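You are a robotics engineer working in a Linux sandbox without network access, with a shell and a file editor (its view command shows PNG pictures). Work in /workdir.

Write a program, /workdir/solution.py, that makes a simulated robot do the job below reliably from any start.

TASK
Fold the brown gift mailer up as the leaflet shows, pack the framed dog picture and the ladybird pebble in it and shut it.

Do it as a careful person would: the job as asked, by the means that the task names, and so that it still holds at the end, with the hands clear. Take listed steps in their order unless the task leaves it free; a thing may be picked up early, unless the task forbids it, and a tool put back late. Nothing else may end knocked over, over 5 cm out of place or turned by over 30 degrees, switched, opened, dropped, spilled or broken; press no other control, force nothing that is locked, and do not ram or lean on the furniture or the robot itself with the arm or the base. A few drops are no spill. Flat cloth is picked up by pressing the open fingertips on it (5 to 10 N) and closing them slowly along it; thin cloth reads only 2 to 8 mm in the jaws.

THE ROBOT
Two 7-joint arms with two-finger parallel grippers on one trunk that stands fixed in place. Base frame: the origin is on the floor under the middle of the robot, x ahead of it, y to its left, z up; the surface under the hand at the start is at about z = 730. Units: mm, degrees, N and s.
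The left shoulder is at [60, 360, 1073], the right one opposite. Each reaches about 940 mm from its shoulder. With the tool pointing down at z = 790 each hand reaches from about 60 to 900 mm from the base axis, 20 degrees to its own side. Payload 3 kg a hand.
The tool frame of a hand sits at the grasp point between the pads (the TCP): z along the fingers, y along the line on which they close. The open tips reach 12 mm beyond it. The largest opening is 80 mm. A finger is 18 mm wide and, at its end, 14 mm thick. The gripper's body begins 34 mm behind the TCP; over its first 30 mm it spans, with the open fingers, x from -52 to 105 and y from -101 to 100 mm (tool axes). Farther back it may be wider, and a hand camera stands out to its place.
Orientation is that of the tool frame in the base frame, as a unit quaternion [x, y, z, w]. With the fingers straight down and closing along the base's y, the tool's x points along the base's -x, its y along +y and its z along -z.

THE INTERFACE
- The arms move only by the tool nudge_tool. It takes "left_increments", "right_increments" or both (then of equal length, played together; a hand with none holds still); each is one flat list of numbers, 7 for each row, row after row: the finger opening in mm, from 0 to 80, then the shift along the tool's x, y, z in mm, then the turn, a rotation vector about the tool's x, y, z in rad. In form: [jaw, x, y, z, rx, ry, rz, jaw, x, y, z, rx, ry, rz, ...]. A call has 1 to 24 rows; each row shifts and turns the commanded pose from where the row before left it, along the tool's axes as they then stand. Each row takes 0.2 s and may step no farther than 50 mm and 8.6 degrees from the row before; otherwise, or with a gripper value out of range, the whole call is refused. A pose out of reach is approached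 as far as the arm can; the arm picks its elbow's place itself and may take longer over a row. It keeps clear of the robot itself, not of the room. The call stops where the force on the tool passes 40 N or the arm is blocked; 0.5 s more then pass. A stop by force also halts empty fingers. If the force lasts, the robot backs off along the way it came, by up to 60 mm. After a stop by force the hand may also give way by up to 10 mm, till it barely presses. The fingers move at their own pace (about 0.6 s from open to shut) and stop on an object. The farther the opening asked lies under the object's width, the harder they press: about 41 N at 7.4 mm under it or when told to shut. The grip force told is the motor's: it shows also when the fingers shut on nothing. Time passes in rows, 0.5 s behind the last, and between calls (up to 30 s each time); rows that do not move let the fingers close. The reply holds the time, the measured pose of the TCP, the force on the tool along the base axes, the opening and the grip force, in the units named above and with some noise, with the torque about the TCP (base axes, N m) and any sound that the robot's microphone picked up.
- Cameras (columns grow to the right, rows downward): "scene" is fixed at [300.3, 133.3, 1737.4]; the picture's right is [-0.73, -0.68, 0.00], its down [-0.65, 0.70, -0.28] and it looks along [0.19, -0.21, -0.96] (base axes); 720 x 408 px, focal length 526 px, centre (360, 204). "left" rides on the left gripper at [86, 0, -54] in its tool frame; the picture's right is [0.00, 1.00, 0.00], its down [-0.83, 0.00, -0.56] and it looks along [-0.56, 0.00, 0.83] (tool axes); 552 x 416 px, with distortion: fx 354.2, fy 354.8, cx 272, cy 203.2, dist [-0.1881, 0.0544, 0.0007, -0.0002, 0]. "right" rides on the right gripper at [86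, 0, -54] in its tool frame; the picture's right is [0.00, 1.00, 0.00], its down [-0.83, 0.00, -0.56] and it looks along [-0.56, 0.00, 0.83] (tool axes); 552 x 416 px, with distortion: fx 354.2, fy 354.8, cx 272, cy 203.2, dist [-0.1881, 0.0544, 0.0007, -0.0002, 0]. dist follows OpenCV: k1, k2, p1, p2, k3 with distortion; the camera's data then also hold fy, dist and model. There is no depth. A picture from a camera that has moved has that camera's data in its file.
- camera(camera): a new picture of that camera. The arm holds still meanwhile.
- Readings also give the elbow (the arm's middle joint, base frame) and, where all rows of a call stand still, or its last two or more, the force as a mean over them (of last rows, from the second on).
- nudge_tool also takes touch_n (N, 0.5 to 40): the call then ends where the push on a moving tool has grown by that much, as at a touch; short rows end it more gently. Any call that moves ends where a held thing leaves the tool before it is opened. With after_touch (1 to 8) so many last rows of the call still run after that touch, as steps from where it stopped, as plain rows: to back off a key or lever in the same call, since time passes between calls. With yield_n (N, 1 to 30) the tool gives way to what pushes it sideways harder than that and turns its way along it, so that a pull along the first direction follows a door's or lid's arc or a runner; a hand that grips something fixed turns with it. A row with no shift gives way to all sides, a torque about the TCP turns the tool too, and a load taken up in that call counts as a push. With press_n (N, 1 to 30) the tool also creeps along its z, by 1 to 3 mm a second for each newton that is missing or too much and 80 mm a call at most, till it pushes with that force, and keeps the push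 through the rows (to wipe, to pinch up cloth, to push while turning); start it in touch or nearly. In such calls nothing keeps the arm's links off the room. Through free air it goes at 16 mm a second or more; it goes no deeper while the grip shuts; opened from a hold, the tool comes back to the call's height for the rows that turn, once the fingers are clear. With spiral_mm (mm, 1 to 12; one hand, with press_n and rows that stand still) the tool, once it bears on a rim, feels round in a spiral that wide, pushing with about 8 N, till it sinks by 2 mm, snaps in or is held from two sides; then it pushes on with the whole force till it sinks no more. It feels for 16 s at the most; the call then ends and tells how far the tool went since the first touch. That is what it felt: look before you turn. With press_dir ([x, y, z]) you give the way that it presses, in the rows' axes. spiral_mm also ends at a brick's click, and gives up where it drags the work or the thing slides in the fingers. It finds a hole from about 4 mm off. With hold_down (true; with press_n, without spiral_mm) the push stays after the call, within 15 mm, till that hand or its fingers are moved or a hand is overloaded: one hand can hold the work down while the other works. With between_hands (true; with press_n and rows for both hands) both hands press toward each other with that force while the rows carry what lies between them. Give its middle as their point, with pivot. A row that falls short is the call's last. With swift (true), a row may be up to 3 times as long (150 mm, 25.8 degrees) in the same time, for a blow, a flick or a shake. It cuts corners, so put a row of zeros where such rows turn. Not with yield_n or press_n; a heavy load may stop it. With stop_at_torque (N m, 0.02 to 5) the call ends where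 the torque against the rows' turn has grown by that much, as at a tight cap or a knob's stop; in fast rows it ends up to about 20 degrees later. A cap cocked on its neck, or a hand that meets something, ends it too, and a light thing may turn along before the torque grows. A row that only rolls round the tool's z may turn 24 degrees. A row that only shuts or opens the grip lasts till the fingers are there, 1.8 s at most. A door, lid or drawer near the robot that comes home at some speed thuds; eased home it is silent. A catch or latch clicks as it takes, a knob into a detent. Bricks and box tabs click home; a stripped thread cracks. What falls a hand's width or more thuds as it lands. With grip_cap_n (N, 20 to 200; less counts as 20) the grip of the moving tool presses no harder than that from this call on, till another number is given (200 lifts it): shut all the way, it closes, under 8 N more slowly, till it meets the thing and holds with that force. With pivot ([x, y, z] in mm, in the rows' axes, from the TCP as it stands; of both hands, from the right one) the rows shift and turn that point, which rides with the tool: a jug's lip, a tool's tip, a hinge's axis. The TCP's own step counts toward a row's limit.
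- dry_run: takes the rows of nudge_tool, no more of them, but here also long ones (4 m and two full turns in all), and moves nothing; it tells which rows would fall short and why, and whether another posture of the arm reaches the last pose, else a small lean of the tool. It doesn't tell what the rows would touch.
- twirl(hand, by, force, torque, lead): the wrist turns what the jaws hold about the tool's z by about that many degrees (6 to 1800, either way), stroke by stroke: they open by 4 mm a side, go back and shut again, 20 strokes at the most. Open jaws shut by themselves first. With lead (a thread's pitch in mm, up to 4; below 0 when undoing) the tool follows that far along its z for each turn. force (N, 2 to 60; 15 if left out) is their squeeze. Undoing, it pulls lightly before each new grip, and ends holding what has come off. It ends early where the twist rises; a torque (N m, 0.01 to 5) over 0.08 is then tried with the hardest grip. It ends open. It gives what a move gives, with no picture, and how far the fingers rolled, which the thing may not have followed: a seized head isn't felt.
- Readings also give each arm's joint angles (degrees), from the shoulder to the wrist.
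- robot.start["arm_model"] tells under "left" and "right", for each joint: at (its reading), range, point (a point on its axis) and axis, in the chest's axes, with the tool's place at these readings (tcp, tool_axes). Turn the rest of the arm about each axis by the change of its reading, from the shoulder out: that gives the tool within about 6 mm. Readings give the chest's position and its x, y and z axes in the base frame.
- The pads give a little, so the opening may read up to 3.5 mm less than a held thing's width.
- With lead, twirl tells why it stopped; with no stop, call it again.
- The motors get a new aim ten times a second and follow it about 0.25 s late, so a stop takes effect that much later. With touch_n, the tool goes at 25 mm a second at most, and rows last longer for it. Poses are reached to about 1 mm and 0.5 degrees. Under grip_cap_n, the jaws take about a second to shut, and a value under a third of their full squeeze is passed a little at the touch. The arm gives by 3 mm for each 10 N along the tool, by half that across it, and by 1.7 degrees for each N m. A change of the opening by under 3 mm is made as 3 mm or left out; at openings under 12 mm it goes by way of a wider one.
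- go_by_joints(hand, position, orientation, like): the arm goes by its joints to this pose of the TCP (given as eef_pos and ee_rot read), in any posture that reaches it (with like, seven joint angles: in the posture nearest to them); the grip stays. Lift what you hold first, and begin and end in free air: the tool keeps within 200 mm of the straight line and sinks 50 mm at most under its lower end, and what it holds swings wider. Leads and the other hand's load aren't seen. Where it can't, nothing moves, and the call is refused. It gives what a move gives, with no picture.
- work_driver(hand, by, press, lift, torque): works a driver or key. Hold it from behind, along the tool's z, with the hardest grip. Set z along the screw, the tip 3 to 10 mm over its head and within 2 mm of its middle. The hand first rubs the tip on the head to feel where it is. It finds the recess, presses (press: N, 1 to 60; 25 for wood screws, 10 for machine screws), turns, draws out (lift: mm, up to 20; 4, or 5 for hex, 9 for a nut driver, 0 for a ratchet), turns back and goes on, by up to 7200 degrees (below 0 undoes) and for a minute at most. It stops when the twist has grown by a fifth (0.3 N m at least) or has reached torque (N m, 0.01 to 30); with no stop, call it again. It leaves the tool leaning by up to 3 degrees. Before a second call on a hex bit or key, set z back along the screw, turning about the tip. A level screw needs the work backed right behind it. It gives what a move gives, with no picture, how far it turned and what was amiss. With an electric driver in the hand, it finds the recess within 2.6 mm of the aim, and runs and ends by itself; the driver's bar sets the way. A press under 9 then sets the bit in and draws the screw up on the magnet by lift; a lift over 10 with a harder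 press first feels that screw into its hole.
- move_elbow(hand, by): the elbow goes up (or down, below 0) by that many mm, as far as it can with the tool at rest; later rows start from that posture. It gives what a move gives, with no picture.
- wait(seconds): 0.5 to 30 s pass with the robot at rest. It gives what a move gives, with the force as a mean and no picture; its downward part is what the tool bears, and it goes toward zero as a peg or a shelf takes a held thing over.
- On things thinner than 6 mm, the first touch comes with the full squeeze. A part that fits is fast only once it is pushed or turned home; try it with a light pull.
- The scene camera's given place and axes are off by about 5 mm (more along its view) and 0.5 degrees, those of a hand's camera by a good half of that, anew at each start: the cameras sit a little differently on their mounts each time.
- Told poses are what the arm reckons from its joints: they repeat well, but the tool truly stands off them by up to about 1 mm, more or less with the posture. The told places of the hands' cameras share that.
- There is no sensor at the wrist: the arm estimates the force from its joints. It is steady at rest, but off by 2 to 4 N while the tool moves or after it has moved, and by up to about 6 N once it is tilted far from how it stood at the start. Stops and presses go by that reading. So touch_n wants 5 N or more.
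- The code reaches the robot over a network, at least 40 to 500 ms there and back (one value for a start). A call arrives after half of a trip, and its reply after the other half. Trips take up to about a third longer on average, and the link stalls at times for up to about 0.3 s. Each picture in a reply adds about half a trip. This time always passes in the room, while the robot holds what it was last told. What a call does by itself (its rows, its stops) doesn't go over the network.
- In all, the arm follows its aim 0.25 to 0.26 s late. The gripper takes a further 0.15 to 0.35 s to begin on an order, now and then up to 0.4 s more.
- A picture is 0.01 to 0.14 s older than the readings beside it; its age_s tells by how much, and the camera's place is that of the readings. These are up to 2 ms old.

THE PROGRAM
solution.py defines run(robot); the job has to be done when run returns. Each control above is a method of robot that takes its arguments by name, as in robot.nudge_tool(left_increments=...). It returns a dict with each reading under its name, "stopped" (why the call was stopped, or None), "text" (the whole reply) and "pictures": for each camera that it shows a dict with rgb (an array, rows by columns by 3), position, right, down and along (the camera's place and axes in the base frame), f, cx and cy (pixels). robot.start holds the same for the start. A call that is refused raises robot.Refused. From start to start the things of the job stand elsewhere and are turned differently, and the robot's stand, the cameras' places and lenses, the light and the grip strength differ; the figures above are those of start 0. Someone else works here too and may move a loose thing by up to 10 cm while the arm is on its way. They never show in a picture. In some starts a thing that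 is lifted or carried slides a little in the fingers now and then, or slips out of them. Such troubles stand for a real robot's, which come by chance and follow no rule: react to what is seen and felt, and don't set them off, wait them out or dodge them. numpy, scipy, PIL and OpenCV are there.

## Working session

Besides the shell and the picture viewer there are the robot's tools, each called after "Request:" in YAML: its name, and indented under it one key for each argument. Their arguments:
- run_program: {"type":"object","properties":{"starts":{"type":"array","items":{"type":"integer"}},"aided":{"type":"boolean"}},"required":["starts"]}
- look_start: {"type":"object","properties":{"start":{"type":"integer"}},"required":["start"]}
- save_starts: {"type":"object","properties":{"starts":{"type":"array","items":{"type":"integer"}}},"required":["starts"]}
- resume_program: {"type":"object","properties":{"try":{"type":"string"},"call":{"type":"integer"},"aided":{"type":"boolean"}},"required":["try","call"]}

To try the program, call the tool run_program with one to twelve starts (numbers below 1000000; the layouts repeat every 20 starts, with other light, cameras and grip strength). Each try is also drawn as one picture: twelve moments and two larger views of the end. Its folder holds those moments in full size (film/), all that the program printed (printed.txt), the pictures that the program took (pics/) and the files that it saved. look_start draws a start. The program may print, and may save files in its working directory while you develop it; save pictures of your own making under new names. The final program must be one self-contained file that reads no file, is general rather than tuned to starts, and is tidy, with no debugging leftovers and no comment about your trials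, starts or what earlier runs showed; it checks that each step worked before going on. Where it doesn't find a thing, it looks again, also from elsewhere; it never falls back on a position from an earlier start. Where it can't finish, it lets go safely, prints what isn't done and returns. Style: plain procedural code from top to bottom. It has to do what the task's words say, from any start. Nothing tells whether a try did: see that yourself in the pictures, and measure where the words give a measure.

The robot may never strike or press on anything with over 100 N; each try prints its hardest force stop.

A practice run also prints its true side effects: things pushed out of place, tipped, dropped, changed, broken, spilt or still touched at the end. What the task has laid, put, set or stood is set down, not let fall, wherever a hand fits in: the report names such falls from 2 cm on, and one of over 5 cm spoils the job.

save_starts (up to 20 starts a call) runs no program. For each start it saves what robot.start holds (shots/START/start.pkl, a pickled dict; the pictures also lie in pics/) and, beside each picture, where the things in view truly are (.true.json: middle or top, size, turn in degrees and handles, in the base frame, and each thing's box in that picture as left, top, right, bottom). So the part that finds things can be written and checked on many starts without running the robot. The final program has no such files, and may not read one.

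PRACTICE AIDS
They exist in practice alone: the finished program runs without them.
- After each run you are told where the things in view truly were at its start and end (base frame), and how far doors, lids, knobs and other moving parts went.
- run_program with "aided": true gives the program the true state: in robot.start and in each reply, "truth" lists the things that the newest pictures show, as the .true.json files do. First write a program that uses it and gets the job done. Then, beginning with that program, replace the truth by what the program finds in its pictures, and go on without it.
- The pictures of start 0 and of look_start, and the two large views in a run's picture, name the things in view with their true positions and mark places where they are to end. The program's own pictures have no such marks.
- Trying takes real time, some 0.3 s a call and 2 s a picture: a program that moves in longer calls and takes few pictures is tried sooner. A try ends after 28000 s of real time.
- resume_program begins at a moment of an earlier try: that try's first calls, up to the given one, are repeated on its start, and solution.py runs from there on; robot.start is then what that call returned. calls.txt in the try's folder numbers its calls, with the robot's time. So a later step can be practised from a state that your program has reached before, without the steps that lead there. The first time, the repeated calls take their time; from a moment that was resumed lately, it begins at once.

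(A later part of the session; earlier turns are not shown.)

```bash
cd /workdir/dev; cat d_fold.py
```

```text
# ---------------------------------------------------------------- the front and back walls

def press(point, z, x, jaw):
    """Waypoints that set both fingertips on flat card and press it straight down with about 22 N, by the arm's give."""
    R = axes(z, x)
    low = (8 * np.sign(-R[2, 0]) if abs(R[2, 0]) > 0.05 else 0, 0)
    give = 3.4 * (W + z[2] * z)
    return [tip(point + by, z, x, jaw, pace, low) for by, pace in ((90 * W, 45), (12 * W, 25), (5 * W, 5), (2.3 * W - give, 2))]


def front_hand():
    """The hand that is best placed for the front wall, and the end of that wall which lies toward it."""
    skew = wrap(S['box'][2] + 90)
    s = int(np.sign(skew)) if abs(skew) > 25 else 1 if S['box'][1] > 0 else -1
    return s, s if abs(skew) < 90 else -s


def on_base(s, end):
    """Waypoints that hold the base down, the wrist leaning away from the front wall and toward its own side."""
    u, v, _ = V + box_frame()[1].T @ (1.0, -0.9 * s, 0)
    lean = unit([u * (u * end > 0), v, 0])
    return press((end * 42, 24, 0), down(lean, 35), -lean, 70)


def lift_front(s, end):
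    """Feel for the edge of the flat front wall; returns the waypoints that raise it by the finger's friction."""
    def finger(reach, w, pace, lean=-2):
        return against((end * 50, -51.5 - reach, w), -V, down(-V, lean), end * U, 60, pace, V)

    go({s: [finger(29, 60, 45), finger(29, 14, 20)]})
    rest(s)
    go({s: [finger(29, 6, 4), finger(29, 0, 1.5)]})
    floor = lag(s)[2] - 3
    require(-2.6 < floor < 3, 'the front wall is not felt under the finger')
    go({s: [finger(29, floor + 8, 5), finger(67, floor + 8, 14), finger(67, floor + 3, 3),
            finger(65, floor + 0.7, 1.5), finger(56, floor + 0.7, 1.5)]})
    edge = -lag(s)[1] - 3
    way = [finger(56.5 + edge, floor - 0.6, 2)]
    for a in (0, 1, 3, 7, 12, *range(18, 79, 6)):
        w = 59 * np.sin(np.radians(a))
        lean = np.interp(w, [15, 40], [-2, 12])
        push = np.interp(a + lean, [-2, 13, 44, 72], [4, 5, 4.25, 0])
        depth = np.interp(a + lean, [40, 72], [0, 10])
        reach = edge + 59 * np.cos(np.radians(a)) - push - depth * np.sin(np.radians(lean))
        way.append(finger(reach, floor - 0.3 + w - depth, 23, lean))
    return way


def fold_front():
    """Crease the front wall well past upright while the other hand holds the base down."""
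    locate(scans={'front': range(0, 91, 6)})
    if S['folds']['front'] > 58:
        return
    for _ in range(3):
        s, end = front_hand()
        box = S['box'].copy()
        hold = on_base(-s, -end)
        go({s: [against((end * 50, -95, 100), -V, -W, end * U, 60, 45, V)]})
        go({-s: [above(hold[0], 60 * W), hold[0]]})
        if not match_mailer([photo(s)], {}):
            locate()
        if np.abs(S['box'] - box).max() < 6:
            break
        retire(*HAND)
    hold = on_base(-s, -end)
    go({-s: hold})
    hinge, start = np.array([end * 50, -51.5, 1.5]), S['folds']['front']
    if start < 20:
        way = lift_front(s, end)
    else:
        way = sweep(hinge, -V, W, 53, np.linspace(start - 8, 80, 6), down(-V, 12), end * U, 60, V)
        way = [above(way[0], (0, -25, 60)), above(way[0], -25 * V, 20)] + way
    go({s: way + sweep(hinge, -V, W, 48, (90, 100, 110, 120, 128, 134), down(-V, 12), end * U, 60, V)})
    pause(12)
    go({s: [shifted(s, (0, -20, 25), 12), shifted(s, (0, -45, 50), 20), shifted(s, (end * 50, -45, 130))]})
    retire(s)
    go({-s: [above(hold[1], 0 * W, 6), hold[0]]})
    check_fold('front', 75, 58)


def pinch(end, jaw=0, pace=45, up=0, lean=0, back=0):
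    """Waypoint with the jaws astride the upright front wall, which is raised by up and leans forward."""
    z = down(-V, lean)
    return tip(end * 40 * U + (back - 51.5) * V + (1.5 + up) * W - 22.5 * z, z, end * U, jaw, pace)


def holds_card(s):
    return 1.2 < opening(s) < 5.5


def grab_front(s, end):
    go({s: [pinch(end, 60, 45, 130, back=-8), pinch(end, 60, 30, 50, back=-8)]})
    rest(s)
    go({s: [pinch(end, 60, 15, back=-8), pinch(end, 60), pinch(end)]})
    go({s: [pinch(end)]})
    require(holds_card(s), 'the front wall is not between the fingers')


def work_place():
    """Where the mailer is in easy reach of both hands; the flat blank stays near the edge, clear of what stands at the back."""
    x = max(440, S['edge'] + 80)
    return np.array([x if S['folds']['back'] > 50 else min(x, S['edge'] + 150), 0, -90])


def place_mailer(aside=0, slack=1):
    """Draw the mailer by its front wall to the work place, or this far to the left of it."""
    for _ in range(5):
        start = S['box'].copy()
        change = work_place() + aside * V - start
        change[2] = wrap(change[2])
        if np.abs(change[:2]).max() < 10 * slack and abs(change[2]) < 3 * slack:
            return
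        strokes = np.ceil(abs(change[2]) / 75)
        change[2] /= max(strokes, 1)
        s, end = front_hand()
        grab_front(s, end)
        way = []
        for part in np.linspace(0, 1, 9):
            set_box(*start + part * change)
            way.append(pinch(end, 0, 12, 1))
        go({s: way + [pinch(end)] + [pinch(end, 60)] * 4 + [pinch(end, 60, 20, 50, back=-8), pinch(end, 60, 45, 130, back=-8)]})
        locate((s, -s), {'front': range(60, 91, 5)})
    raise Trouble('the mailer does not stay at the work place')


def on_tuck(s, crease, a, jaw=0, pace=50, aside=0):
    """Waypoint with the jaws astride the side of the tuck flap, the lid rising at a degrees from the back crease."""
    along = mix(V, W, min(a, 105))
    z = -mix(s * U, along, 30)
    ahead = mix(V, W, min(a, 105) + 90) * (jaw / 2 if a > 105 else 0)
    return tip(crease + 180 * mix(V, W, a) + ahead + s * 52 * U + (12 - aside) * z, z, -along, jaw, pace)


def behind_lid(s, a, radius, pace=20):
    """Waypoint with the shut fingers behind the lid, this far from the back crease."""
    return sweep(s * 35 * U + 51.5 * V + 1.5 * W, V, W, radius, [a], down(V, np.interp(a, [100, 135], [0, 15])), -V, 0, U, pace)[0]


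def hold_side(s):
    """Hold the mailer down by a flat side panel; returns the waypoints that leave it."""
    hold = press((s * 180, 0, 0), -W, s * U, 60)
    ready(s, above(hold[0], 20 * W), 'top')
    go({s: hold})
    return [above(hold[1], 0 * W, 6), hold[0]]


def raise_back(s=-1):
    """Lift the blank so that the hand s can take the tuck flap, and raise the back wall with the lid as a lever."""
    locate(scans={'back': range(0, 91, 6)})
    if S['folds']['back'] > 66:
        return
    place_mailer()
    front, back = -51.5 * V + 1.5 * W, 51.5 * V + 1.5 * W
    tilts = np.linspace(-19, 22, 16)
    grips = np.linspace((0, 211 - max(0, S['box'][0] - 410), 146), (0, 211, 107.5), 16)
    creases = [grip - 180 * mix(V, W, t) for grip, t in zip(grips, tilts)]
    edges = [crease - 103 * mix(V, W, t) - front for crease, t in zip(creases, tilts)]
    carry = [pinch(-s, 0, 50, edge[2], lean, edge[1]) for edge, lean in zip(edges, np.linspace(25, 12, 16))]
    ready(s, above(on_tuck(s, creases[0], tilts[0], 80, 45, 90), 50 * W), 'tuck')
    go({s: [on_tuck(s, creases[0], tilts[0], 80, 45, 70)]})
    grab_front(-s, -s)
    S['lifted'][-s] = pose(-s)[0][2]
    go({-s: [carry[0][:3] + (15,)]}, carrying=True)
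    pause(1)
    go({s: [on_tuck(s, creases[0], tilts[0], 80, 15), on_tuck(s, creases[0], tilts[0])]})
    go({s: [shifted(s)]})
    require(holds_card(s) and holds_card(-s), 'the blank is not held by its front wall and its tuck flap')
    go({-s: carry[1:] + [pinch(-s, 60, lean=12)], s: [on_tuck(s, crease, t) for crease, t in zip(creases[1:], tilts[1:])]})
    S['lifted'].clear()

    z = down(-V, 10)
    tilts = np.linspace(22, 0, 10)
    hold = [tip(front - s * 45 * U + 46 * mix(V, W, t) + 1.5 * W, z, -V, 70, 50, (8, 0)) for t in tilts]
    creases = [front + 103 * mix(V, W, t) for t in tilts]
    go({-s: [pinch(-s, 60, 20, 80, 12), tip((-s * 45, -9, 100), z, -V, 70), tip((-s * 45, -9, 30), z, -V, 70, 15)]})
    go({-s: hold + press((-s * 45, -5.5, 0), z, -V, 70)[3:],
        s: [on_tuck(s, crease, np.degrees(np.arcsin((107.5 - crease[2]) / 180))) for crease in creases]})
    go({s: [on_tuck(s, back, a) for a in (*range(40, 76, 5), *range(70, 39, -5))]})
    require(holds_card(s), 'the tuck flap has left the fingers')

    go({-s: [shifted(-s, (0, -10, 110), 25)]})
    leave = hold_side(-s)
    go({s: [on_tuck(s, back, a, 0 if a <= 105 else 30) for a in range(45, 141, 5)]})
    pause(5)
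    go({s: [on_tuck(s, back, a, 30) for a in range(135, 74, -5)] + [on_tuck(s, back, 75, 80)]})
    go({s: [on_tuck(s, back, 75, 80, 20, 130)]})
    go({-s: leave})
    check_fold('back', 77, 66)


def crease_back(s=-1):
    """Press the back wall far over, so that it stays upright and its ears lie low."""
    locate()
    place_mailer()
    leave = hold_side(-s)
    path = [(a, 180) for a in np.linspace(S['folds']['back'] - 15, 122, 10)] + [(130, 165), (138, 130), (144, 100), (148, 68)]
    way = [behind_lid(s, a, radius) for a, radius in path]
    ready(s, above(way[0], (s * 140, 10, 70)), 'side')
    go({s: [above(way[0], (0, 10, 70))[:2] + (0, 45), above(way[0], (0, 10, 10), 25)]})
    rest(s)
    go({s: way + [behind_lid(s, 151, 68, 2)]})
    pause(7)
    go({s: way[:1:-1] + [above(way[2], (0, 15, 70)), above(way[2], (s * 160, 15, 80))[:2] + (80, 45)]})
    go({-s: leave})
    check_fold('back', 88, 83)
```

```bash
cd /workdir/dev; cat c_look.py
```

```text
# ---------------------------------------------------------------- looking

def lookout(s, back=0, up=0):
    """Waypoint from which a hand's camera sees the mailer from that hand's side."""
    x, y, _ = S['box']
    return tip((s * 225, back, 320 + up), down(s * U, 8), s * U, 80, box=(np.clip(x, 440, 540), np.clip(y, -50, 50), -90))


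def retire(*hands):
    """Take empty hands from free air to their lookouts."""
    for s in hands:
        p, R = pose(s)
        if np.linalg.norm(p - lookout(s)[0]) > 120 or np.trace(R.T @ lookout(s)[1]) < 2.9:
            ready(s, lookout(s), 'look')
    go({s: [lookout(s)] for s in hands}, grip_cap_n=200)


def match_mailer(views, scans):
    """Fit the mailer to the views, first where it should be and then anywhere; tells whether it was found."""
    box, folds = S['box'].copy(), dict(S['folds'])
    for searches in (0, 2):
        for _ in range(searches):
            search_mailer(views)
        share = fit_mailer(views)
        for name, angles in scans.items():
            angle, before = scan_fold(views, name, angles), dict(box=S['box'].copy(), folds=dict(S['folds']))
            if abs(angle - S['folds'][name]) > 7:
                S['folds'][name] = angle
                other = fit_mailer(views)
                if other > share + 0.005:
                    share = other
                else:
                    S.update(before)
        if share > 0.5:
            return True
        S.update(box=box.copy(), folds=dict(folds))
    return False


def locate(hands=(1, -1), scans=None):
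    """Measure the mailer's place, and the creases in scans among their possible angles, with the cameras of these hands."""
    retire(*hands)
    for back, up in ((0, 0), (90, 40), (-40, 80)):
        if up:
            go({s: [lookout(s, back, up)] for s in hands})
        views = [photo(s) for s in hands]
        if match_mailer(views, scans or {}):
            return views
    raise Trouble('the mailer is not to be seen in the shape that it should have')


def check_fold(name, expected, least, hands=(1, -1), angles=range(0, 121, 6)):
    S['folds'][name] = expected
    locate(hands, {name: angles})
    require(S['folds'][name] > least, 'the %s panel stands at only %.0f degrees' % (name, S['folds'][name]))


def survey():
    """Find the flat mailer, the table's edge and the things; two turns of each hand also tell how its camera sits."""
    for x, w in ((410, 290), (500, 360), (390, 400)):
        go({s: [tip((s * 170, 0, w), -W, -V, 80, box=(x, 0, -90))] for s in HAND})
        views = [photo(s) for s in HAND]
        go({s: [lookout(s, 30, w - 290)] for s in HAND})
        views += [photo(s) for s in HAND]
        search_mailer(views)
        if fit_mailer(views, calibrate=True) > 0.6:
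            S.update(edge=table_edge(views), things={name: find_thing(views, name) for name in THINGS})
            return
    raise Trouble('the flat mailer is not to be seen')


def seek(name):
    """Look for a thing over both halves of the table."""
    for x, out, w in ((430, 280, 300), (520, 170, 300), (400, 380, 260), (560, 330, 240)):
        go({s: [shifted(s, (0, 0, max(0, w - tip_place(s)[2]))), tip((s * out, 0, w), -W, -V, 80, box=(x, 0, -90))] for s in HAND})
        S['things'][name] = find_thing([photo(s) for s in HAND], name)
        if S['things'][name] is not None:
            return retire(*HAND)
    raise Trouble('the %s is not to be seen' % name)


# ---------------------------------------------------------------- carrying the things

def on_thing(s, name, place, w, jaw, pace=45):
    """Waypoint with the jaws across a thing that lies at this place."""
    camera_side = U * np.sign(turn(W, place[2] + 90)[:, 0] @ mix(-V, s * U, 35))
    return tip(THINGS[name]['offset'] * camera_side + w * W, -W, camera_side, jaw, pace, box=place)


def carrier(name):
    if S['things'][name] is None:
        seek(name)
    return 1 if S['things'][name][1] < 0 else -1


def holds(s, name):
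    return abs(opening(s) - THINGS[name]['width']) < 5


def pick(name):
    """Grip a thing across its width and lift it a little; returns the hand that holds it and the place where it lay."""
    for _ in range(4):
        s, place = carrier(name), S['things'][name]
        go({s: [on_thing(s, name, place, 130, 80), on_thing(s, name, place, 85, 80, 25)]})
        seen = S['things'][name] = find_thing([photo(s)], name)
        if seen is not None and np.linalg.norm(seen[:2] - place[:2]) < 15:
            break
    else:
        raise Trouble('the %s is not where it was seen' % name)
    S['things'][name] = None
    go({s: [on_thing(s, name, seen, 40, 80, 20)]})
    rest(s)
    go({s: [on_thing(s, name, seen, 4.5, 80, 10), on_thing(s, name, seen, 4.5, 0)]})
    S['lifted'][s] = pose(s)[0][2]
    go({s: [shifted(s), shifted(s, 14 * W, 7)]}, carrying=True)
    require(holds(s, name), 'the %s is not gripped squarely' % name)
    return s, seen


def put_down(s, name, place):
    """Set a held thing on the table, and see where it lies."""
    go({s: [on_thing(s, name, place, 18, 0, 15)]}, carrying=True)
    feel(s, [on_thing(s, name, place, 4.5, 0, 3)])
    S['lifted'].clear()
    go({s: [shifted(s, jaw=80)] * 4 + [on_thing(s, name, place, 85, 80, 25)]})
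    S['things'][name] = find_thing([photo(s)], name)
    retire(s)


def slide_in_hand(s, name):
    """How far toward the lid a thing has slid in a hand whose camera faces the lid; the round pebble shows that by its width."""
    require(holds(s, name), 'the %s does not sit well in the fingers' % name)
    if name == 'pebble':
        return 0
    view = photo(s)
    origin, frame = box_frame()
    due = tip_place(s) + THINGS[name]['offset'] * V - 4.5 * W
    start = np.r_[(origin + frame @ due)[:2], S['box'][2] + 90]
    window = np.float32([(40, 35), (620, 35), (620, 445), (40, 445)])
    patch = max(patches(view, name), key=cv2.contourArea, default=window)
    mismatch, place = fit_thing(view, name, patch, due[2], [start], window)
    require(mismatch < 0.3, 'the %s hangs askew in the fingers' % name)
    return (to_box(np.r_[place[:2], TABLE]) - due)[1]


def free_place(s, name):
    """A place far out on the hand's side of the table that is clear of the blank and of the other thing."""
    origin, frame = box_frame()
    taken = np.vstack([*slabs(S['box'], S['folds']), *[origin + frame @ (u, -175, 0) for u in (-50, 50)]])[:, :2]
    taken = np.vstack([taken, *[place[:2] for other, place in S['things'].items() if other != name and place is not None]])
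    places = [np.array([S['edge'] + back, -s * out, 0]) for out in (395, 430) for back in (180, 230, 130)]
    return max(places, key=lambda place: min(np.linalg.norm(taken - place[:2], axis=1).min(), 95))


def set_aside(name):
    """Move a thing out of the room that the folding needs."""
    carrier(name)
    if abs(S['things'][name][1]) > 375:
        return
    s, _ = pick(name)
    put_down(s, name, free_place(s, name))
    require(S['things'][name] is not None and abs(S['things'][name][1]) > 375, 'the %s is not where it was put' % name)
```

```bash
cd /workdir/dev; cat e_side.py f_pack.py
```

```text
# ---------------------------------------------------------------- the ears and the side walls

def on_front(s, jaw=0, pace=45, lift=0):
    """Waypoint with the jaws astride the front wall near its end, the hand leaning out of the other's way."""
    up = mix(-V, W, 88.5)
    return tip(s * 54 * U - 51.5 * V + (1.5 + lift) * W + 39 * up, -mix(up, s * U, 22), s * U, jaw, pace)


def over_front(s):
    return tip((s * 90, -62, 125), down(-V, 5), s * U, 44)


def hold_front(s):
    """Hold the mailer down by its front wall, and see with the other hand where that has left it."""
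    go({s: [over_front(s)]})
    ready(s, over_front(s), 'wall')
    go({s: [above(on_front(s, 44), (0, -10, 45), 25)]})
    rest(s)
    go({s: [above(on_front(s, 44), (0, -8, 0), 15), on_front(s, 44), on_front(s)]})
    go({s: [on_front(s, 0, 2, -4.5)]}, grip_cap_n=20)
    require(holds_card(s), 'the front wall is not between the fingers')
    S['folds']['front'] = 88.5
    locate([-s])


def drop_front(s):
    go({s: [shifted(s, 4 * W, 3)] + [shifted(s, 4 * W, jaw=44)] * 4 + [above(on_front(s, 44), (0, -10, 45), 20), over_front(s),
                                                                      tip((s * 230, -30, 150), -W, s * U, 44)]})


def round_ear(s, end, fold, wall, height, z, x, jaw, finger):
    """Waypoint at which a finger pushes an ear of the front (end -1) or back (end 1) wall round its crease."""
    up, inward = mix(end * V, W, wall), mix(end * V, W, wall + 90)
    return sweep(s * 80 * U + end * 51.5 * V + 1.5 * W + height * up, s * U, inward, 37, [fold], z, x, jaw, finger, 14)[0]


def fold_front_ear(s):
    way = [round_ear(s, -1, fold, 88.5, 24, -W, -V, 80, -s * U) for fold in range(-40, 161, 20)]
    ready(s, above(way[0], 100 * W), 'side')
    go({s: [above(way[0], 30 * W)]})
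    rest(s)
    go({s: way})
    pause(3)
    go({s: [shifted(s, (0, 18, 8), 10), shifted(s, (0, 18, 70), 25), shifted(s, (s * 80, 0, 110))]})


def fold_back_ear(s):
    """The hand first reaches in low, under the lid's wing, and then finishes the fold from above."""
    wall = np.clip(S['folds']['back'], 74, 82)
    way = [round_ear(s, 1, fold, wall + 8 * np.cos(np.radians(fold)), 19, down(s * U, 50), mix(W, -V, np.interp(fold, [-10, 40], [8, 0])),
                     np.interp(fold, [0, 60], [70, 14]), V) for fold in range(-36, 97, 12)]
    go({s: [above(way[0], (s * 70, -30, 70)), above(way[0], (s * 45, 0, 5), 30)]})
    rest(s)
    go({s: way})
    pause(3)
    go({s: [shifted(s, (s * 80, 0, 10), 20), shifted(s, (s * 110, -10, 70))]})
    way = [round_ear(s, 1, fold, 80 + 13 * np.cos(np.radians(fold)), 30, down(-V, np.interp(fold, [110, 160], [25, 14])), -V, 80, -s * U)
           for fold in range(40, 161, 12)]
    go({s: [tip((s * 220, 10, 80), -W, -V, 80), above(way[0], (s * 30, 0, 5), 30)]})
    rest(s)
    go({s: way})
    pause(3)
    go({s: [shifted(s, (0, -22, 12), 10), shifted(s, (0, -35, 70), 25), tip((s * 190, -10, 150), -W, -V, 80)]})


def fold_ears(s):
    ears = [HAND[s] + ' front ear', HAND[s] + ' back ear']
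    locate()
    place_mailer()
    hold_front(-s)
    fold_front_ear(s)
    fold_back_ear(s)
    drop_front(-s)
    S['folds'].update(dict.fromkeys(ears, 92.0), front=80.0)
    locate(scans={'back': range(55, 91, 5), 'front': range(65, 91, 5), **dict.fromkeys(ears, range(0, 91, 10))})
    require(min(S['folds'][ear] for ear in ears) > 65, 'an ear on the %s still stands out' % HAND[s])


def under_side(s, a, pace=23):
    """Waypoint with the outer finger's pad under the end of the side panel, raised by a degrees."""
    z = down(s * U, np.interp(a, [50, 85], [33, 5]))
    return sweep(s * 83 * U - 14 * V + 1.5 * W, s * U, W, 113, [a], z, -V, np.interp(a, [25, 55], [80, 20]), s * U, pace)[0]


def behind_side(s, a):
    """Waypoint with the inner finger's back against the end of the side panel, raised by a degrees."""
    z = down(s * U, np.interp(a, [45, 85], [20, 0]))
    return against(s * 83 * U - 14 * V + 1.5 * W + 125.5 * mix(s * U, W, a) + 11 * z, s * U, z, -V, 80, 23, -s * U)


def over_side(s, fold, jaw):
    """Waypoint with the inner finger on the inner wall, which is folded over the upright outer wall."""
    crease = s * 83 * U + np.interp(fold, [90, 120], [-14, -1]) * V + 60.5 * W + 7 * mix(W, -s * U, fold / 2)
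    radius = 42 + 6 * np.clip(4 * np.cos(np.radians(fold)), -1, 1)
    return sweep(crease, W, -s * U, radius, [fold], -W, -V, jaw, -s * U, 8)[0]


def astride_side(s, jaw, w, pace=4):
    """Waypoint with the jaws astride the side wall, the outer finger at its outer face."""
    return tip((s * (84.7 - jaw / 2), -1, w), -W, -V, jaw, pace)


def raise_side(s, lift):
    """While the other hand lifts the mailer, slip a finger under the side panel, and crease that upward."""
    first, held = under_side(s, 6), S['aim'][-s]
    ready(s, above(first, (s * 25, 0, 110)), 'side')
    S['lifted'][-s] = pose(-s)[0][2]
    go({-s: [above(held, (lift + 4) * W, 12)], s: [above(first, (s * 25, 0, 70)), above(first, (s * 25, 0, 10), 25)]}, carrying=True)
    rest(s)
    go({s: [above(first, (s * 12, 0, 0), 6), under_side(s, 6, 6)]}, carrying=True)
    go({-s: [above(held, 14 * W, 12), above(held, 0 * W, 3)]}, carrying=True)
    S['lifted'].clear()
    require(holds_card(-s), 'the front wall has left the fingers')
    go({s: [under_side(s, a) for a in range(10, 89, 6)]})
    pause(3)
    go({s: [under_side(s, a) for a in range(80, 31, -8)] + [above(under_side(s, 32), (s * 30, 0, -5), 15)]})
    go({s: [shifted(s, (s * 20, 0, 110), jaw=80)]})


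def right_back(s):
    """Push the back wall upright again by the top of the lid."""
    way = sweep(s * 45 * U + 51.5 * V + 1.5 * W, V, W, 174, range(54, 95, 5), -W, -V, 0, U)
    go({s: [shifted(s, (0, 0, 240 - tip_place(s)[2])), tip((s * 90, 170, 240), -W, -V, 0), above(way[0], (0, 15, 20))] + way
        + [way[-1], way[-4], above(way[-5], (0, 10, 70), 25), tip((s * 240, 20, 240), -W, -V, 80)]})
    S['folds']['back'] = 87.0


def close_side(s):
    """Stand the outer wall up, roll the inner wall over the ears and press its tab into the slot."""
    first = behind_side(s, 34)
    ready(s, above(first, (s * 40, 0, 100)), 'side')
    go({s: [above(first, (s * 40, 0, 0), 25)]})
    rest(s)
    way = [behind_side(s, a) for a in range(34, 91, 8)] + [over_side(s, fold, 80) for fold in range(10, 121, 10)]
    way += [over_side(s, 120, jaw) for jaw in (70, 60, 50, 42, 42)]
    way += [astride_side(s, jaw, w) for jaw, w in ((39, 35), (36, 25), (32, 21), (32, 21))]
    S['heard'] = ''
    go({s: way})
    go({s: [astride_side(s, jaw, w, 0.5) for jaw, w in ((26, 22), (20, 23.5), (16, 25), (12.5, 26.5), (9.4, 28))]})
    for jaw in (9.4, 9.2, 9.7, 9.0, 9.4):
        go({s: [astride_side(s, 13, 19.5, 2)] * 2 + [astride_side(s, jaw, 19.5)] * 5 + [astride_side(s, jaw, 10, 1.5)] * 4})
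        if 'click' in S['heard']:
            break
    go({s: [astride_side(s, 9.4, 19.5, 3)] + [tip((s * 80, -1, 20), -W, -V, 40)] * 2
        + [tip((s * 84, -12, 90), -W, -V, 40, 15), tip((s * 190, -10, 150), -W, -V, 80)]})
    require('click' in S['heard'], 'the tab of the %s side did not click into its slot' % HAND[s])


def fold_side(s):
    outer, top, inner = (HAND[s] + part for part in (' outer', ' top', ' inner'))
    first = not S['locked']
    locate(scans={outer: range(0, 91, 6)})
    place_mailer()
    hold_front(-s)
    if S['folds'][outer] < 36:
        raise_side(s, 60 if first else 40)
        if first:
            right_back(s)
        check_fold(outer, 46, 36, [s], range(0, 91, 6))
    close_side(s)
    walls = dict.fromkeys([outer, top, inner, HAND[s] + ' front ear', HAND[s] + ' back ear', 'front', 'back'], 89.5)
    S['folds'].update(walls)
    S['locked'].update(walls)
    drop_front(-s)


# ---------------------------------------------------------------- packing

def upright(u, v, w, jaw, pace=45):
    """Waypoint with the fingers straight down and the camera facing the lid."""
    return tip((u, v, w), -W, -V, jaw, pace)


def look_into_box(s, name):
    go({s: [upright(0, 5, 200, 80)]})
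    view = photo(s)
    for other in THINGS:
        seen = find_thing([view], other, 3)
        if other == name or seen is not None:
            S['things'][other] = seen
    go({s: [upright(s * 230, -20, 230, 80)]})


def lies_within(name, side, front, back):
    if S['things'][name] is None:
        return False
    origin, frame = box_frame(S['things'][name])
    points = np.array([to_box(origin + frame @ point) for point in (CORNERS if name == 'picture' else BALL * (26, 20, 0))])
    return np.abs(points[:, 0]).max() < side and points[:, 1].min() > -front and points[:, 1].max() < back


def packed(name):
    """Whether a thing was last seen in the box, clear of where the tuck flap and the wings go."""
    return lies_within(name, 71, 46, 56)


def lower_into_box(s, name):
    """Carry a held thing in from the front, clear of the lid, and lower it till the palm is at the walls' height."""
    u, w = THINGS[name]['u'], THINGS[name]['w']
    out = max(0, 240 - s * tip_place(s)[0])
    go({s: [shifted(s, (s * out, 0, 12), 20), upright(s * 240, -35, 45, 0, 25), upright(s * 165, -35, 85, 0, 25)]}, carrying=True)
    locate([-s])
    go({s: [upright(u, -35, 85, 0, 25)]}, carrying=True)
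    slide = slide_in_hand(s, name)
    require(-10 < slide < 20, 'the %s has slid too far in the fingers' % name)
    go({s: [upright(u, -13 - slide, 85, 0, 12), upright(u, -13 - slide, 76, 0, 9)]}, carrying=True)
    feel(s, [upright(u, -12 - slide, 40, 0, 5), upright(u, -10 - slide, w, 0, 3)])
    require(tip_place(s)[2] < 32, 'the %s does not go down into the box' % name)


def draw_inward(s, name):
    """Press the shut fingers on a thing in the box and draw it toward its place."""
    u, v, _ = to_box(np.r_[S['things'][name][:2], TABLE])
    spot = np.clip(u, -44, 44), np.clip(v, -32, -12)
    by = np.clip(THINGS[name]['u'] - u, -20, 20), min(THINGS[name]['offset'] - 10 - v, -4 - spot[1]), 0
    go({s: [upright(s * 200, -35, 130, 0), upright(spot[0], -35, 100, 0), upright(*spot, 40, 0, 12)]})
    feel(s, [upright(*spot, 15, 0, 2)])
    go({s: [shifted(s, by, 3), shifted(s, by + 10 * W, 5), upright(spot[0] + by[0], -20, 85, 0, 15), upright(0, -25, 180, 80)]})
    look_into_box(s, name)


def fetch(name):
    """Pick a thing up from the table; where it lies too near the box for the palm, the box is drawn away for that."""
    s = carrier(name)
    u, v, _ = to_box(np.r_[S['things'][name][:2], TABLE])
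    if np.hypot(u, v) < 215:
        place_mailer(S['things'][name][1] + s * 235)
        set_aside(name)
        locate()
    place_mailer(slack=3)
    return pick(name)


def pack(name):
    width, u = THINGS[name]['width'], THINGS[name]['u']
    locate()
    if S['things'][name] is None or lies_within(name, 100, 70, 70):
        go({1: [upright(200, -20, 230, 80)]})
        look_into_box(1, name)
    if lies_within(name, 85, 58, 62):
        if not packed(name):
            draw_inward(1, name)
        return require(packed(name), 'the %s lies too near a wall' % name)
    s, place = fetch(name)
    try:
        lower_into_box(s, name)
    except Trouble:
        if holds(s, name):
            height = 85 if abs(tip_place(s)[0]) < 200 else 45
            go({s: [shifted(s, (0, 0, height - tip_place(s)[2]), 10), upright(s * 240, -35, height, 0, 25)]}, carrying=True)
            put_down(s, name, place)
        raise
    S['lifted'].clear()
    go({s: [shifted(s, -2.5 * np.sign(u) * U, jaw=width + 6)] * 5 + [upright(u, -14, 85, width + 6, 15), upright(0, -25, 180, 80)]})
    look_into_box(s, name)
    require(packed(name), 'the %s does not lie well in the box' % name)


# ---------------------------------------------------------------- shutting

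def on_rim(s, w, pace=45):
    """Waypoint with both fingertips on the front wall's upper edge."""
    return tip((s * 24, -52.5, w), down(-V, 8), -V, 70, pace)


def hold_rim(s):
    ready(s, tip((s * 200, -40, 130), -W, -V, 70), 'side')
    go({s: [on_rim(s, 100), on_rim(s, 70, 15)]})
    rest(s)
    go({s: [on_rim(s, 62, 4), on_rim(s, 53, 2)]})
    require(3.5 < lag(s)[2] < 11, 'the fingers do not bear on the front wall')


def leave_rim(s):
    go({s: [on_rim(s, 63, 3), on_rim(s, 100, 20), tip((s * 230, -50, 130), -W, -V, 70)]})


def by_tuck(s, fold, jaw=0, pace=6, aside=0):
    """Waypoint with the jaws astride the side of the tuck flap, which is folded forward from the upright lid."""
    along = mix(W, -V, fold)
    z = -mix(s * U, along, 11)
    return tip(50.5 * V + 159.5 * W + 31 * along + s * (48 + aside) * U, z, along, jaw, pace)


def fold_tuck(s=1):
    locate(scans={'tuck': range(0, 91, 6)})
    start = S['folds']['tuck']
    if start > 45:
        return
    place_mailer(slack=3)
    hold_rim(-s)
    ready(s, by_tuck(s, 2, 60, 45, 170), 'level')
    go({s: [by_tuck(s, start, 60, 45, 90), by_tuck(s, start, 60, 45, 45)]})
    rest(s)
    go({s: [by_tuck(s, start, 60, 15), by_tuck(s, start)]})
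    go({s: [shifted(s)]})
    require(holds_card(s), 'the tuck flap is not between the fingers')
    go({s: [by_tuck(s, fold) for fold in np.linspace(start, 110, 19)]})
    pause(4)
    go({s: [by_tuck(s, fold) for fold in range(104, 61, -6)] + [by_tuck(s, 62, 40)] * 4
        + [by_tuck(s, 62, 40, 15, 45), by_tuck(s, 30, 60, 45, 110), by_tuck(s, 2, 60, 45, 170)]})
    leave_rim(-s)
    check_fold('tuck', 60, 45)


def by_wing(s, fold, jaw=60, pace=14):
    """Waypoint at which the front finger of a level hand pushes a wing round its crease."""
    return sweep(s * 72 * U + 51.5 * V + 108 * W, s * U, -V, 38, [fold], -s * U, W, jaw, -V, pace)[0]


def astride_wing(s, jaw, pace=5):
    """Waypoint with the jaws round the lid and its folded wing."""
    return tip((s * 35, 53 - jaw / 2, 108), -s * U, W, jaw, pace)


def fold_wing(s):
    locate()
    hold_rim(-s)
    first = by_wing(s, -20)
    ready(s, above(first, (s * 110, 0, 80)), 'level')
    go({s: [above(first, (s * 70, 0, 30)), above(first, (s * 30, 0, 0), 25)]})
    rest(s)
    go({s: [by_wing(s, fold) for fold in range(-20, 141, 10)]})
    go({s: [by_wing(s, 140, jaw) for jaw in (52, 44, 36, 30, 30)] + [astride_wing(s, jaw) for jaw in (26, 22, 18, 14, 14)]})
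    pause(3)
    go({s: [astride_wing(s, jaw) for jaw in (18, 22, 22, 22)] + [above(astride_wing(s, 22), (s * 55, 0, 0), 8),
                                                                above(astride_wing(s, 22), (s * 170, 0, 60))]})
    leave_rim(-s)
    check_fold(HAND[s] + ' wing', 95, 75)


def behind_box(s, gap, w=42, u=0, pace=45):
    """Waypoint with both fingertips behind the back wall, the wrist leaning back and to its own side."""
    z = -mix(mix(W, s * U, 28), V, 40)
    return tip((s * u, 53.5 + gap, w), z, V, 56, pace, (-9, 0))


def on_lid(s, point, pace=8):
    """Waypoint with the shut fingers' rear corner at a point, turned so that the palm reaches over the lid."""
    return tip(np.asarray(point) - s * 22 * U, -W, mix(-V, s * U, 30), 0, pace, (-8, -s * 12))


def shut_lid(s=1):
    """Draw the lid down by the tuck flap, guide that inside the front wall and press the lid home, against the other hand."""
    locate(scans={'lid': range(0, 91, 6), 'tuck': range(40, 101, 6)})
    start = S['folds']['lid']
    way = []
    for lid, tuck in ((3, min(S['folds']['tuck'], 80)), (8, 85), (20, 94), (42, 96), (50, 104), (56, 111), (61, 110), (65, 107)):
        lid = max(lid, min(start, 50))
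        way.append(on_lid(s, 52.5 * V + 60.5 * W + 99.5 * mix(W, -V, lid) + 40 * mix(W, -V, lid + tuck)
                          + 1.5 * mix(W, -V, lid + tuck - 90)))
    ready(-s, behind_box(-s, 25, 150, 200), 'behind')
    ready(s, tip((s * 150, -60, 240), -W, mix(-V, s * U, 30), 0), 'side')
    go({s: [tip((s * 10, -60, 215), -W, mix(-V, s * U, 30), 0), above(way[0], 35 * W), above(way[0], 8 * W, 15)]})
    rest(s)
    go({s: way[:4]})
    go({-s: [behind_box(-s, 25, 70, 80), behind_box(-s, 20)]})
    rest(-s)
    go({-s: [behind_box(-s, 0, pace=5)]})
    go({s: way[4:] + [on_lid(s, (0, -56, 62), 4), on_lid(s, (0, -57, 52), 4), on_lid(s, (0, -65, 22), 5), on_lid(s, (0, -65, 13), 2)]})
    pause(3)
    go({s: [on_lid(s, (0, -67, 25), 3), on_lid(s, (0, -75, 110), 20), tip((s * 200, -40, 160), -W, -V, 80)]})
    go({-s: [behind_box(-s, 20, pace=8), behind_box(-s, 25, 130, 60), behind_box(-s, 25, 150, 200)]})
    S['folds'].update(lid=90.0, tuck=90.0)
    locate(scans={'lid': range(0, 91, 3), 'tuck': range(40, 101, 6)})
    require(S['folds']['lid'] > 84 and S['folds']['tuck'] > 75, 'the lid is not shut')
```

```bash
cd /workdir/dev; cat g_run.py z_dev.py xrun.py st.py mk.sh tr.sh; cat /workdir/tmp/e1.py; ls /workdir /workdir/runs | tail -60
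```

```text
# ---------------------------------------------------------------- the job

def let_go():
    """Set down what is lifted, open the fingers and back away."""
    for s, z in S['lifted'].items():
        drop = pose(s)[0][2] - z
        if opening(s) > 1.2 and drop > 2:
            try:
                feel(s, [shifted(s, -drop * W, 5)])
            except Trouble:
                pass
    S['lifted'].clear()
    for s in HAND:
        p, R = pose(s)
        if p[2] < TABLE + 260:
            rest(s)
            jaw = min(80, max(opening(s) + 10, 30))
            for waypoints in ([(p + W, R, jaw, 45)] * 4 + [(p - 60 * R[:, 2], R, jaw, 12)], [(p - 60 * R[:, 2] + 70 * W, R, jaw, 20)]):
                try:
                    go({s: waypoints})
                except Trouble:
                    pass


def steps():
    return [('find the mailer', survey),
            *[('move the %s aside' % name, set_aside, name) for name in THINGS],
            ('fold the front wall', fold_front),
            ('raise the back wall', raise_back),
            ('crease the back wall', crease_back),
            *[('fold the %s ears' % HAND[s], fold_ears, s) for s in (1, -1)],
            *[('lock the %s side' % HAND[s], fold_side, s) for s in (-1, 1)],
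            *[('pack the %s' % name, pack, name) for name in THINGS],
            ('fold the tuck flap', fold_tuck),
            *[('fold the %s wing' % HAND[s], fold_wing, s) for s in (1, -1)],
            ('shut the lid', shut_lid)]


def run(robot):
    begin(robot)
    left = steps()
    tries = 0
    while left and tries < 4:
        what, step, *arguments = left[0]
        try:
            step(*arguments)
            left, tries = left[1:], 0
        except (Trouble, robot.Refused) as trouble:
            print('Could not %s: %s' % (what, trouble))
            let_go()
            tries += 1
    print('Not done: ' + ', '.join(step[0] for step in left) if left else 'The mailer is folded, packed and shut.')


# ================================================================ development wrapper
import pickle, traceback, time as _time
np.set_printoptions(precision=1, suppress=True, linewidth=200)
LOG=[]; TRACE=open('trace.txt','w'); DEV=dict(first=0,last=99,tries=3,setup=None)
def _truth_of(r):
    t=r.get('truth') or []
    return t.get('things',t) if isinstance(t,dict) else t
def _short(n): return n.replace('brown gift mailer ','').replace('left ','L').replace('right ','R').replace('lid wing','wing').replace('wall top','top').replace(' wall','').replace(' flap','').replace(' ','')
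def _tstr(t):
    T={x['name']:x for x in t}; m=T.get('brown gift mailer')
    return ('T%s y%.1f t%d '%(np.array(m['centre']),m['yaw'],m['tilt']) if m else 'T? ')+' '.join(DEV.get('fmt','%s=%.0f')%(_short(n),x['now']) for n,x in sorted(T.items()) if 'now' in x and abs(x['now'])>2.5)+''.join(' %s%s/%.0f/%s'%(k,[int(v) for v in x['centre']],x['yaw'],x.get('tilt')) for n,x in T.items() for k in ('dog','pebble') if k in n)
def _where(): return '>'.join('%s:%d'%(f.name,f.lineno) for f in traceback.extract_stack() if f.filename.endswith('solution.py') and f.name not in ('run','_where','call','_run','<module>','go','locate_','note'))
def note(*a): print(*a,file=TRACE,flush=True)
class Spy:
    def __init__(s,r): s.r=r; s.Refused=r.Refused; s.start=r.start; s.n=0; s.truth=[]
    def __getattr__(s,k):
        def call(**kw):
            s.n+=1
            try: r=getattr(s.r,k)(**kw)
            except s.Refused as e: note('#%d'%s.n,k,_where(),'REFUSED',str(e)[:300]); raise
            if k=='camera':
                s.truth=_truth_of(r)
                LOG.append(dict(n=s.n,cam=kw['camera'],truth=s.truth,where=_where(),**{q:pickle.loads(pickle.dumps(S[q])) for q in ('box','folds','locked','mount','things')},**{q:S['reply'][q] for q in S['reply'] if q=='time' or 'eef' in q or 'ee_rot' in q or 'opening' in q}))
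                pickle.dump(LOG,open('log.pkl','wb')); note('#%d'%s.n,'cam',kw['camera'],_where(),_tstr(s.truth))
            else:
                M=box_frame()[1]; hs=[h for h in (1,-1) if HAND[h]+'_increments' in kw or kw.get('hand')==HAND[h]]; out=''
                for h in hs:
                    n=HAND[h]; p=np.array(r[n+'_eef_pos']); R=Rotation.from_quat(r[n+'_ee_rot']).as_matrix()
                    out+=' |%s tip%s F%s o%.1f g%.0f q%s'%(n[0],to_box(p+12*R[:,2]),np.round(M.T@r[n+'_ft_force']).astype(int),r[n+'_opening'],r[n+'_grasp_force'],np.round(r[n+'_joint angles']).astype(int))
                snd=[l[l.index('heard'):][:60] for l in r['text'].split('\n') if 'heard' in l]
                note('#%d'%s.n,'t%.0f'%r['time'],k[:5],_where(),re.sub(r'\s+',' ',out),'STOP '+r['stopped'][:140] if r['stopped'] else '',*snd,'||',_tstr(_truth_of(r)) if _truth_of(r) else '')
            return r
        return call
_fit=fit_mailer
def fit_mailer(views,calibrate=False):
    q=_fit(views,calibrate)
    note('   fit %.2f'%q,S['box'],' '.join('%s=%.0f'%(_short(n),a) for n,a in S['folds'].items() if abs(a)>2.5 and n not in S['locked']),S['mount'] if calibrate else '')
    return q
_find=find_thing
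def find_thing(views,name,floor=0):
    p=_find(views,name,floor); note('   thing',name,p); return p
_slide=slide_in_hand
def slide_in_hand(s,name):
    p=_slide(s,name); note('   slide',name,'%.1f'%p); return p
def run(robot):
    begin(robot); S['robot']=spy=Spy(robot)
    if DEV.get('state'): S.update(pickle.loads(bytes.fromhex(DEV['state'])))
    if DEV['setup']: DEV['setup']()
    for k,(what,step,*arguments) in enumerate(steps()):
        if not DEV['first']<=k<=DEV['last']: continue
        note('==',k,what,'from call',spy.n); pickle.dump({q:S[q] for q in S if q not in ('robot','reply','aim')},open('state%d.pkl'%k,'wb'))
        for tries in range(DEV['tries']):
            try: step(*arguments); break
            except (Trouble,robot.Refused) as e:
                msg=['TROUBLE',k,what,'call',spy.n,str(e)[:130],[f'{f.name}:{f.lineno}' for f in traceback.extract_tb(e.__traceback__)][1:-1]]
                print(*msg); note(*msg); spy.camera(camera='scene'); let_go()
        else: print('GAVE UP'); return
    print('END t',S['reply']['time']); spy.camera(camera='scene')
def run(robot):
    begin(robot); S['robot']=spy=Spy(robot); S.update(pickle.loads(bytes.fromhex(DEV['state'])))
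    try: exp()
    except Trouble as e: print('TROUBLE',e,[f'{f.name}:{f.lineno}' for f in traceback.extract_tb(e.__traceback__)][1:-1])
"""st.py RUNDIR STEP [extra.py...]: build a dev solution that starts with the state saved before that step."""
import sys, pickle, glob, re, subprocess, numpy as np
run=glob.glob('/workdir/runs/%s*'%sys.argv[1])[0]; k=int(sys.argv[2])
st=pickle.load(open(f'{run}/state{k}.pkl','rb')); st.pop('heard',None)
open('/workdir/tmp/_state.py','w').write('\nDEV.update(first=%d,state=%r)\n'%(k,pickle.dumps(st,protocol=2).hex()))
subprocess.run(['./mk.sh','/workdir/tmp/_state.py',*sys.argv[3:]])
print(run.split('/')[-1],[l for l in open(run+'/trace.txt') if l.startswith('== %d '%k)], open(run+'/calls.txt').read().count('\n'))
#!/bin/bash
# mk.sh [extra files]: build the development solution;  mk.sh final: the final one
cd /workdir/dev; F="a_lib.py b_see.py c_look.py d_fold.py e_side.py f_pack.py g_run.py"
if [ "$1" = final ]; then cat $F > ../solution.py; else cat $F z_dev.py "$@" > ../solution.py; fi
#!/bin/bash
# tr.sh RUN [first last]: compact trace
awk -v a=${2:-0} -v b=${3:-9999} '{ if ($1 ~ /^#/) { n=substr($1,2)+0 } if (n>=a && n<=b) print }' /workdir/runs/$1*/trace.txt | sed -E 's/dog\[.*//; s/; the commanded pose is now the measured one//; s/ q\[[^]]*\]//g; s/>photo:[0-9]+//; s/stopped in //; s/ nudge / /' | sed -E "${DROP:-s/zzz//}" | cut -c1-${W:-300}

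def show(tag,s):
    r=S['reply']; M=box_frame()[1]; T={x['name']:x for x in _truth_of(r)}
    f=lambda h:np.round(M.T@r[HAND[h]+'_ft_force']).astype(int)
    P=[np.array(x['centre'][:2]) for n,x in sorted(T.items()) if n.endswith(('inner wall','tuck flap'))]
    print(tag,'tip',tip_place(s)[1:],'lag',lag(s)[1:],'F',f(s),'hold',tip_place(-s),f(-s),_tstr(_truth_of(r)).split('dog')[0][1:])
def exp():
    set_box(595.7,5.4,-119.8); s,end=front_hand()
    go({-s:on_base(-s,-end)}); show('held',s)
    way=lift_front(s,end); show('edge',s)
    for k,w in enumerate(way[:13]):
        go({s:[w]}); show(k,s)
022_start13
023_start13
024_start13
025_start13
026_start13
027_start13
028_start13
029_start13
030_start13
031_start13
032_start13
033_start13
034_start13
035_start13
036_start13
037_start13
038_start13
039_start13
040_start13
040_start2
040_start7
041_start13
042_start13
043_start13
044_start13
045_start13
046_start13
047_start1
047_start11
047_start12
047_start17
047_start6
047_start8
048_start12
048_start17
049_start13
050_start13
051_start13
052_start13
053_start13
054_start11
054_start12
054_start13
054_start2
054_start4
054_start8
055_start12
056_start12
057_start11
058_start100
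058_start101
058_start103
058_start105
058_start106
058_start107
058_start109
058_start110
058_start114
058_start115
059_start114
```

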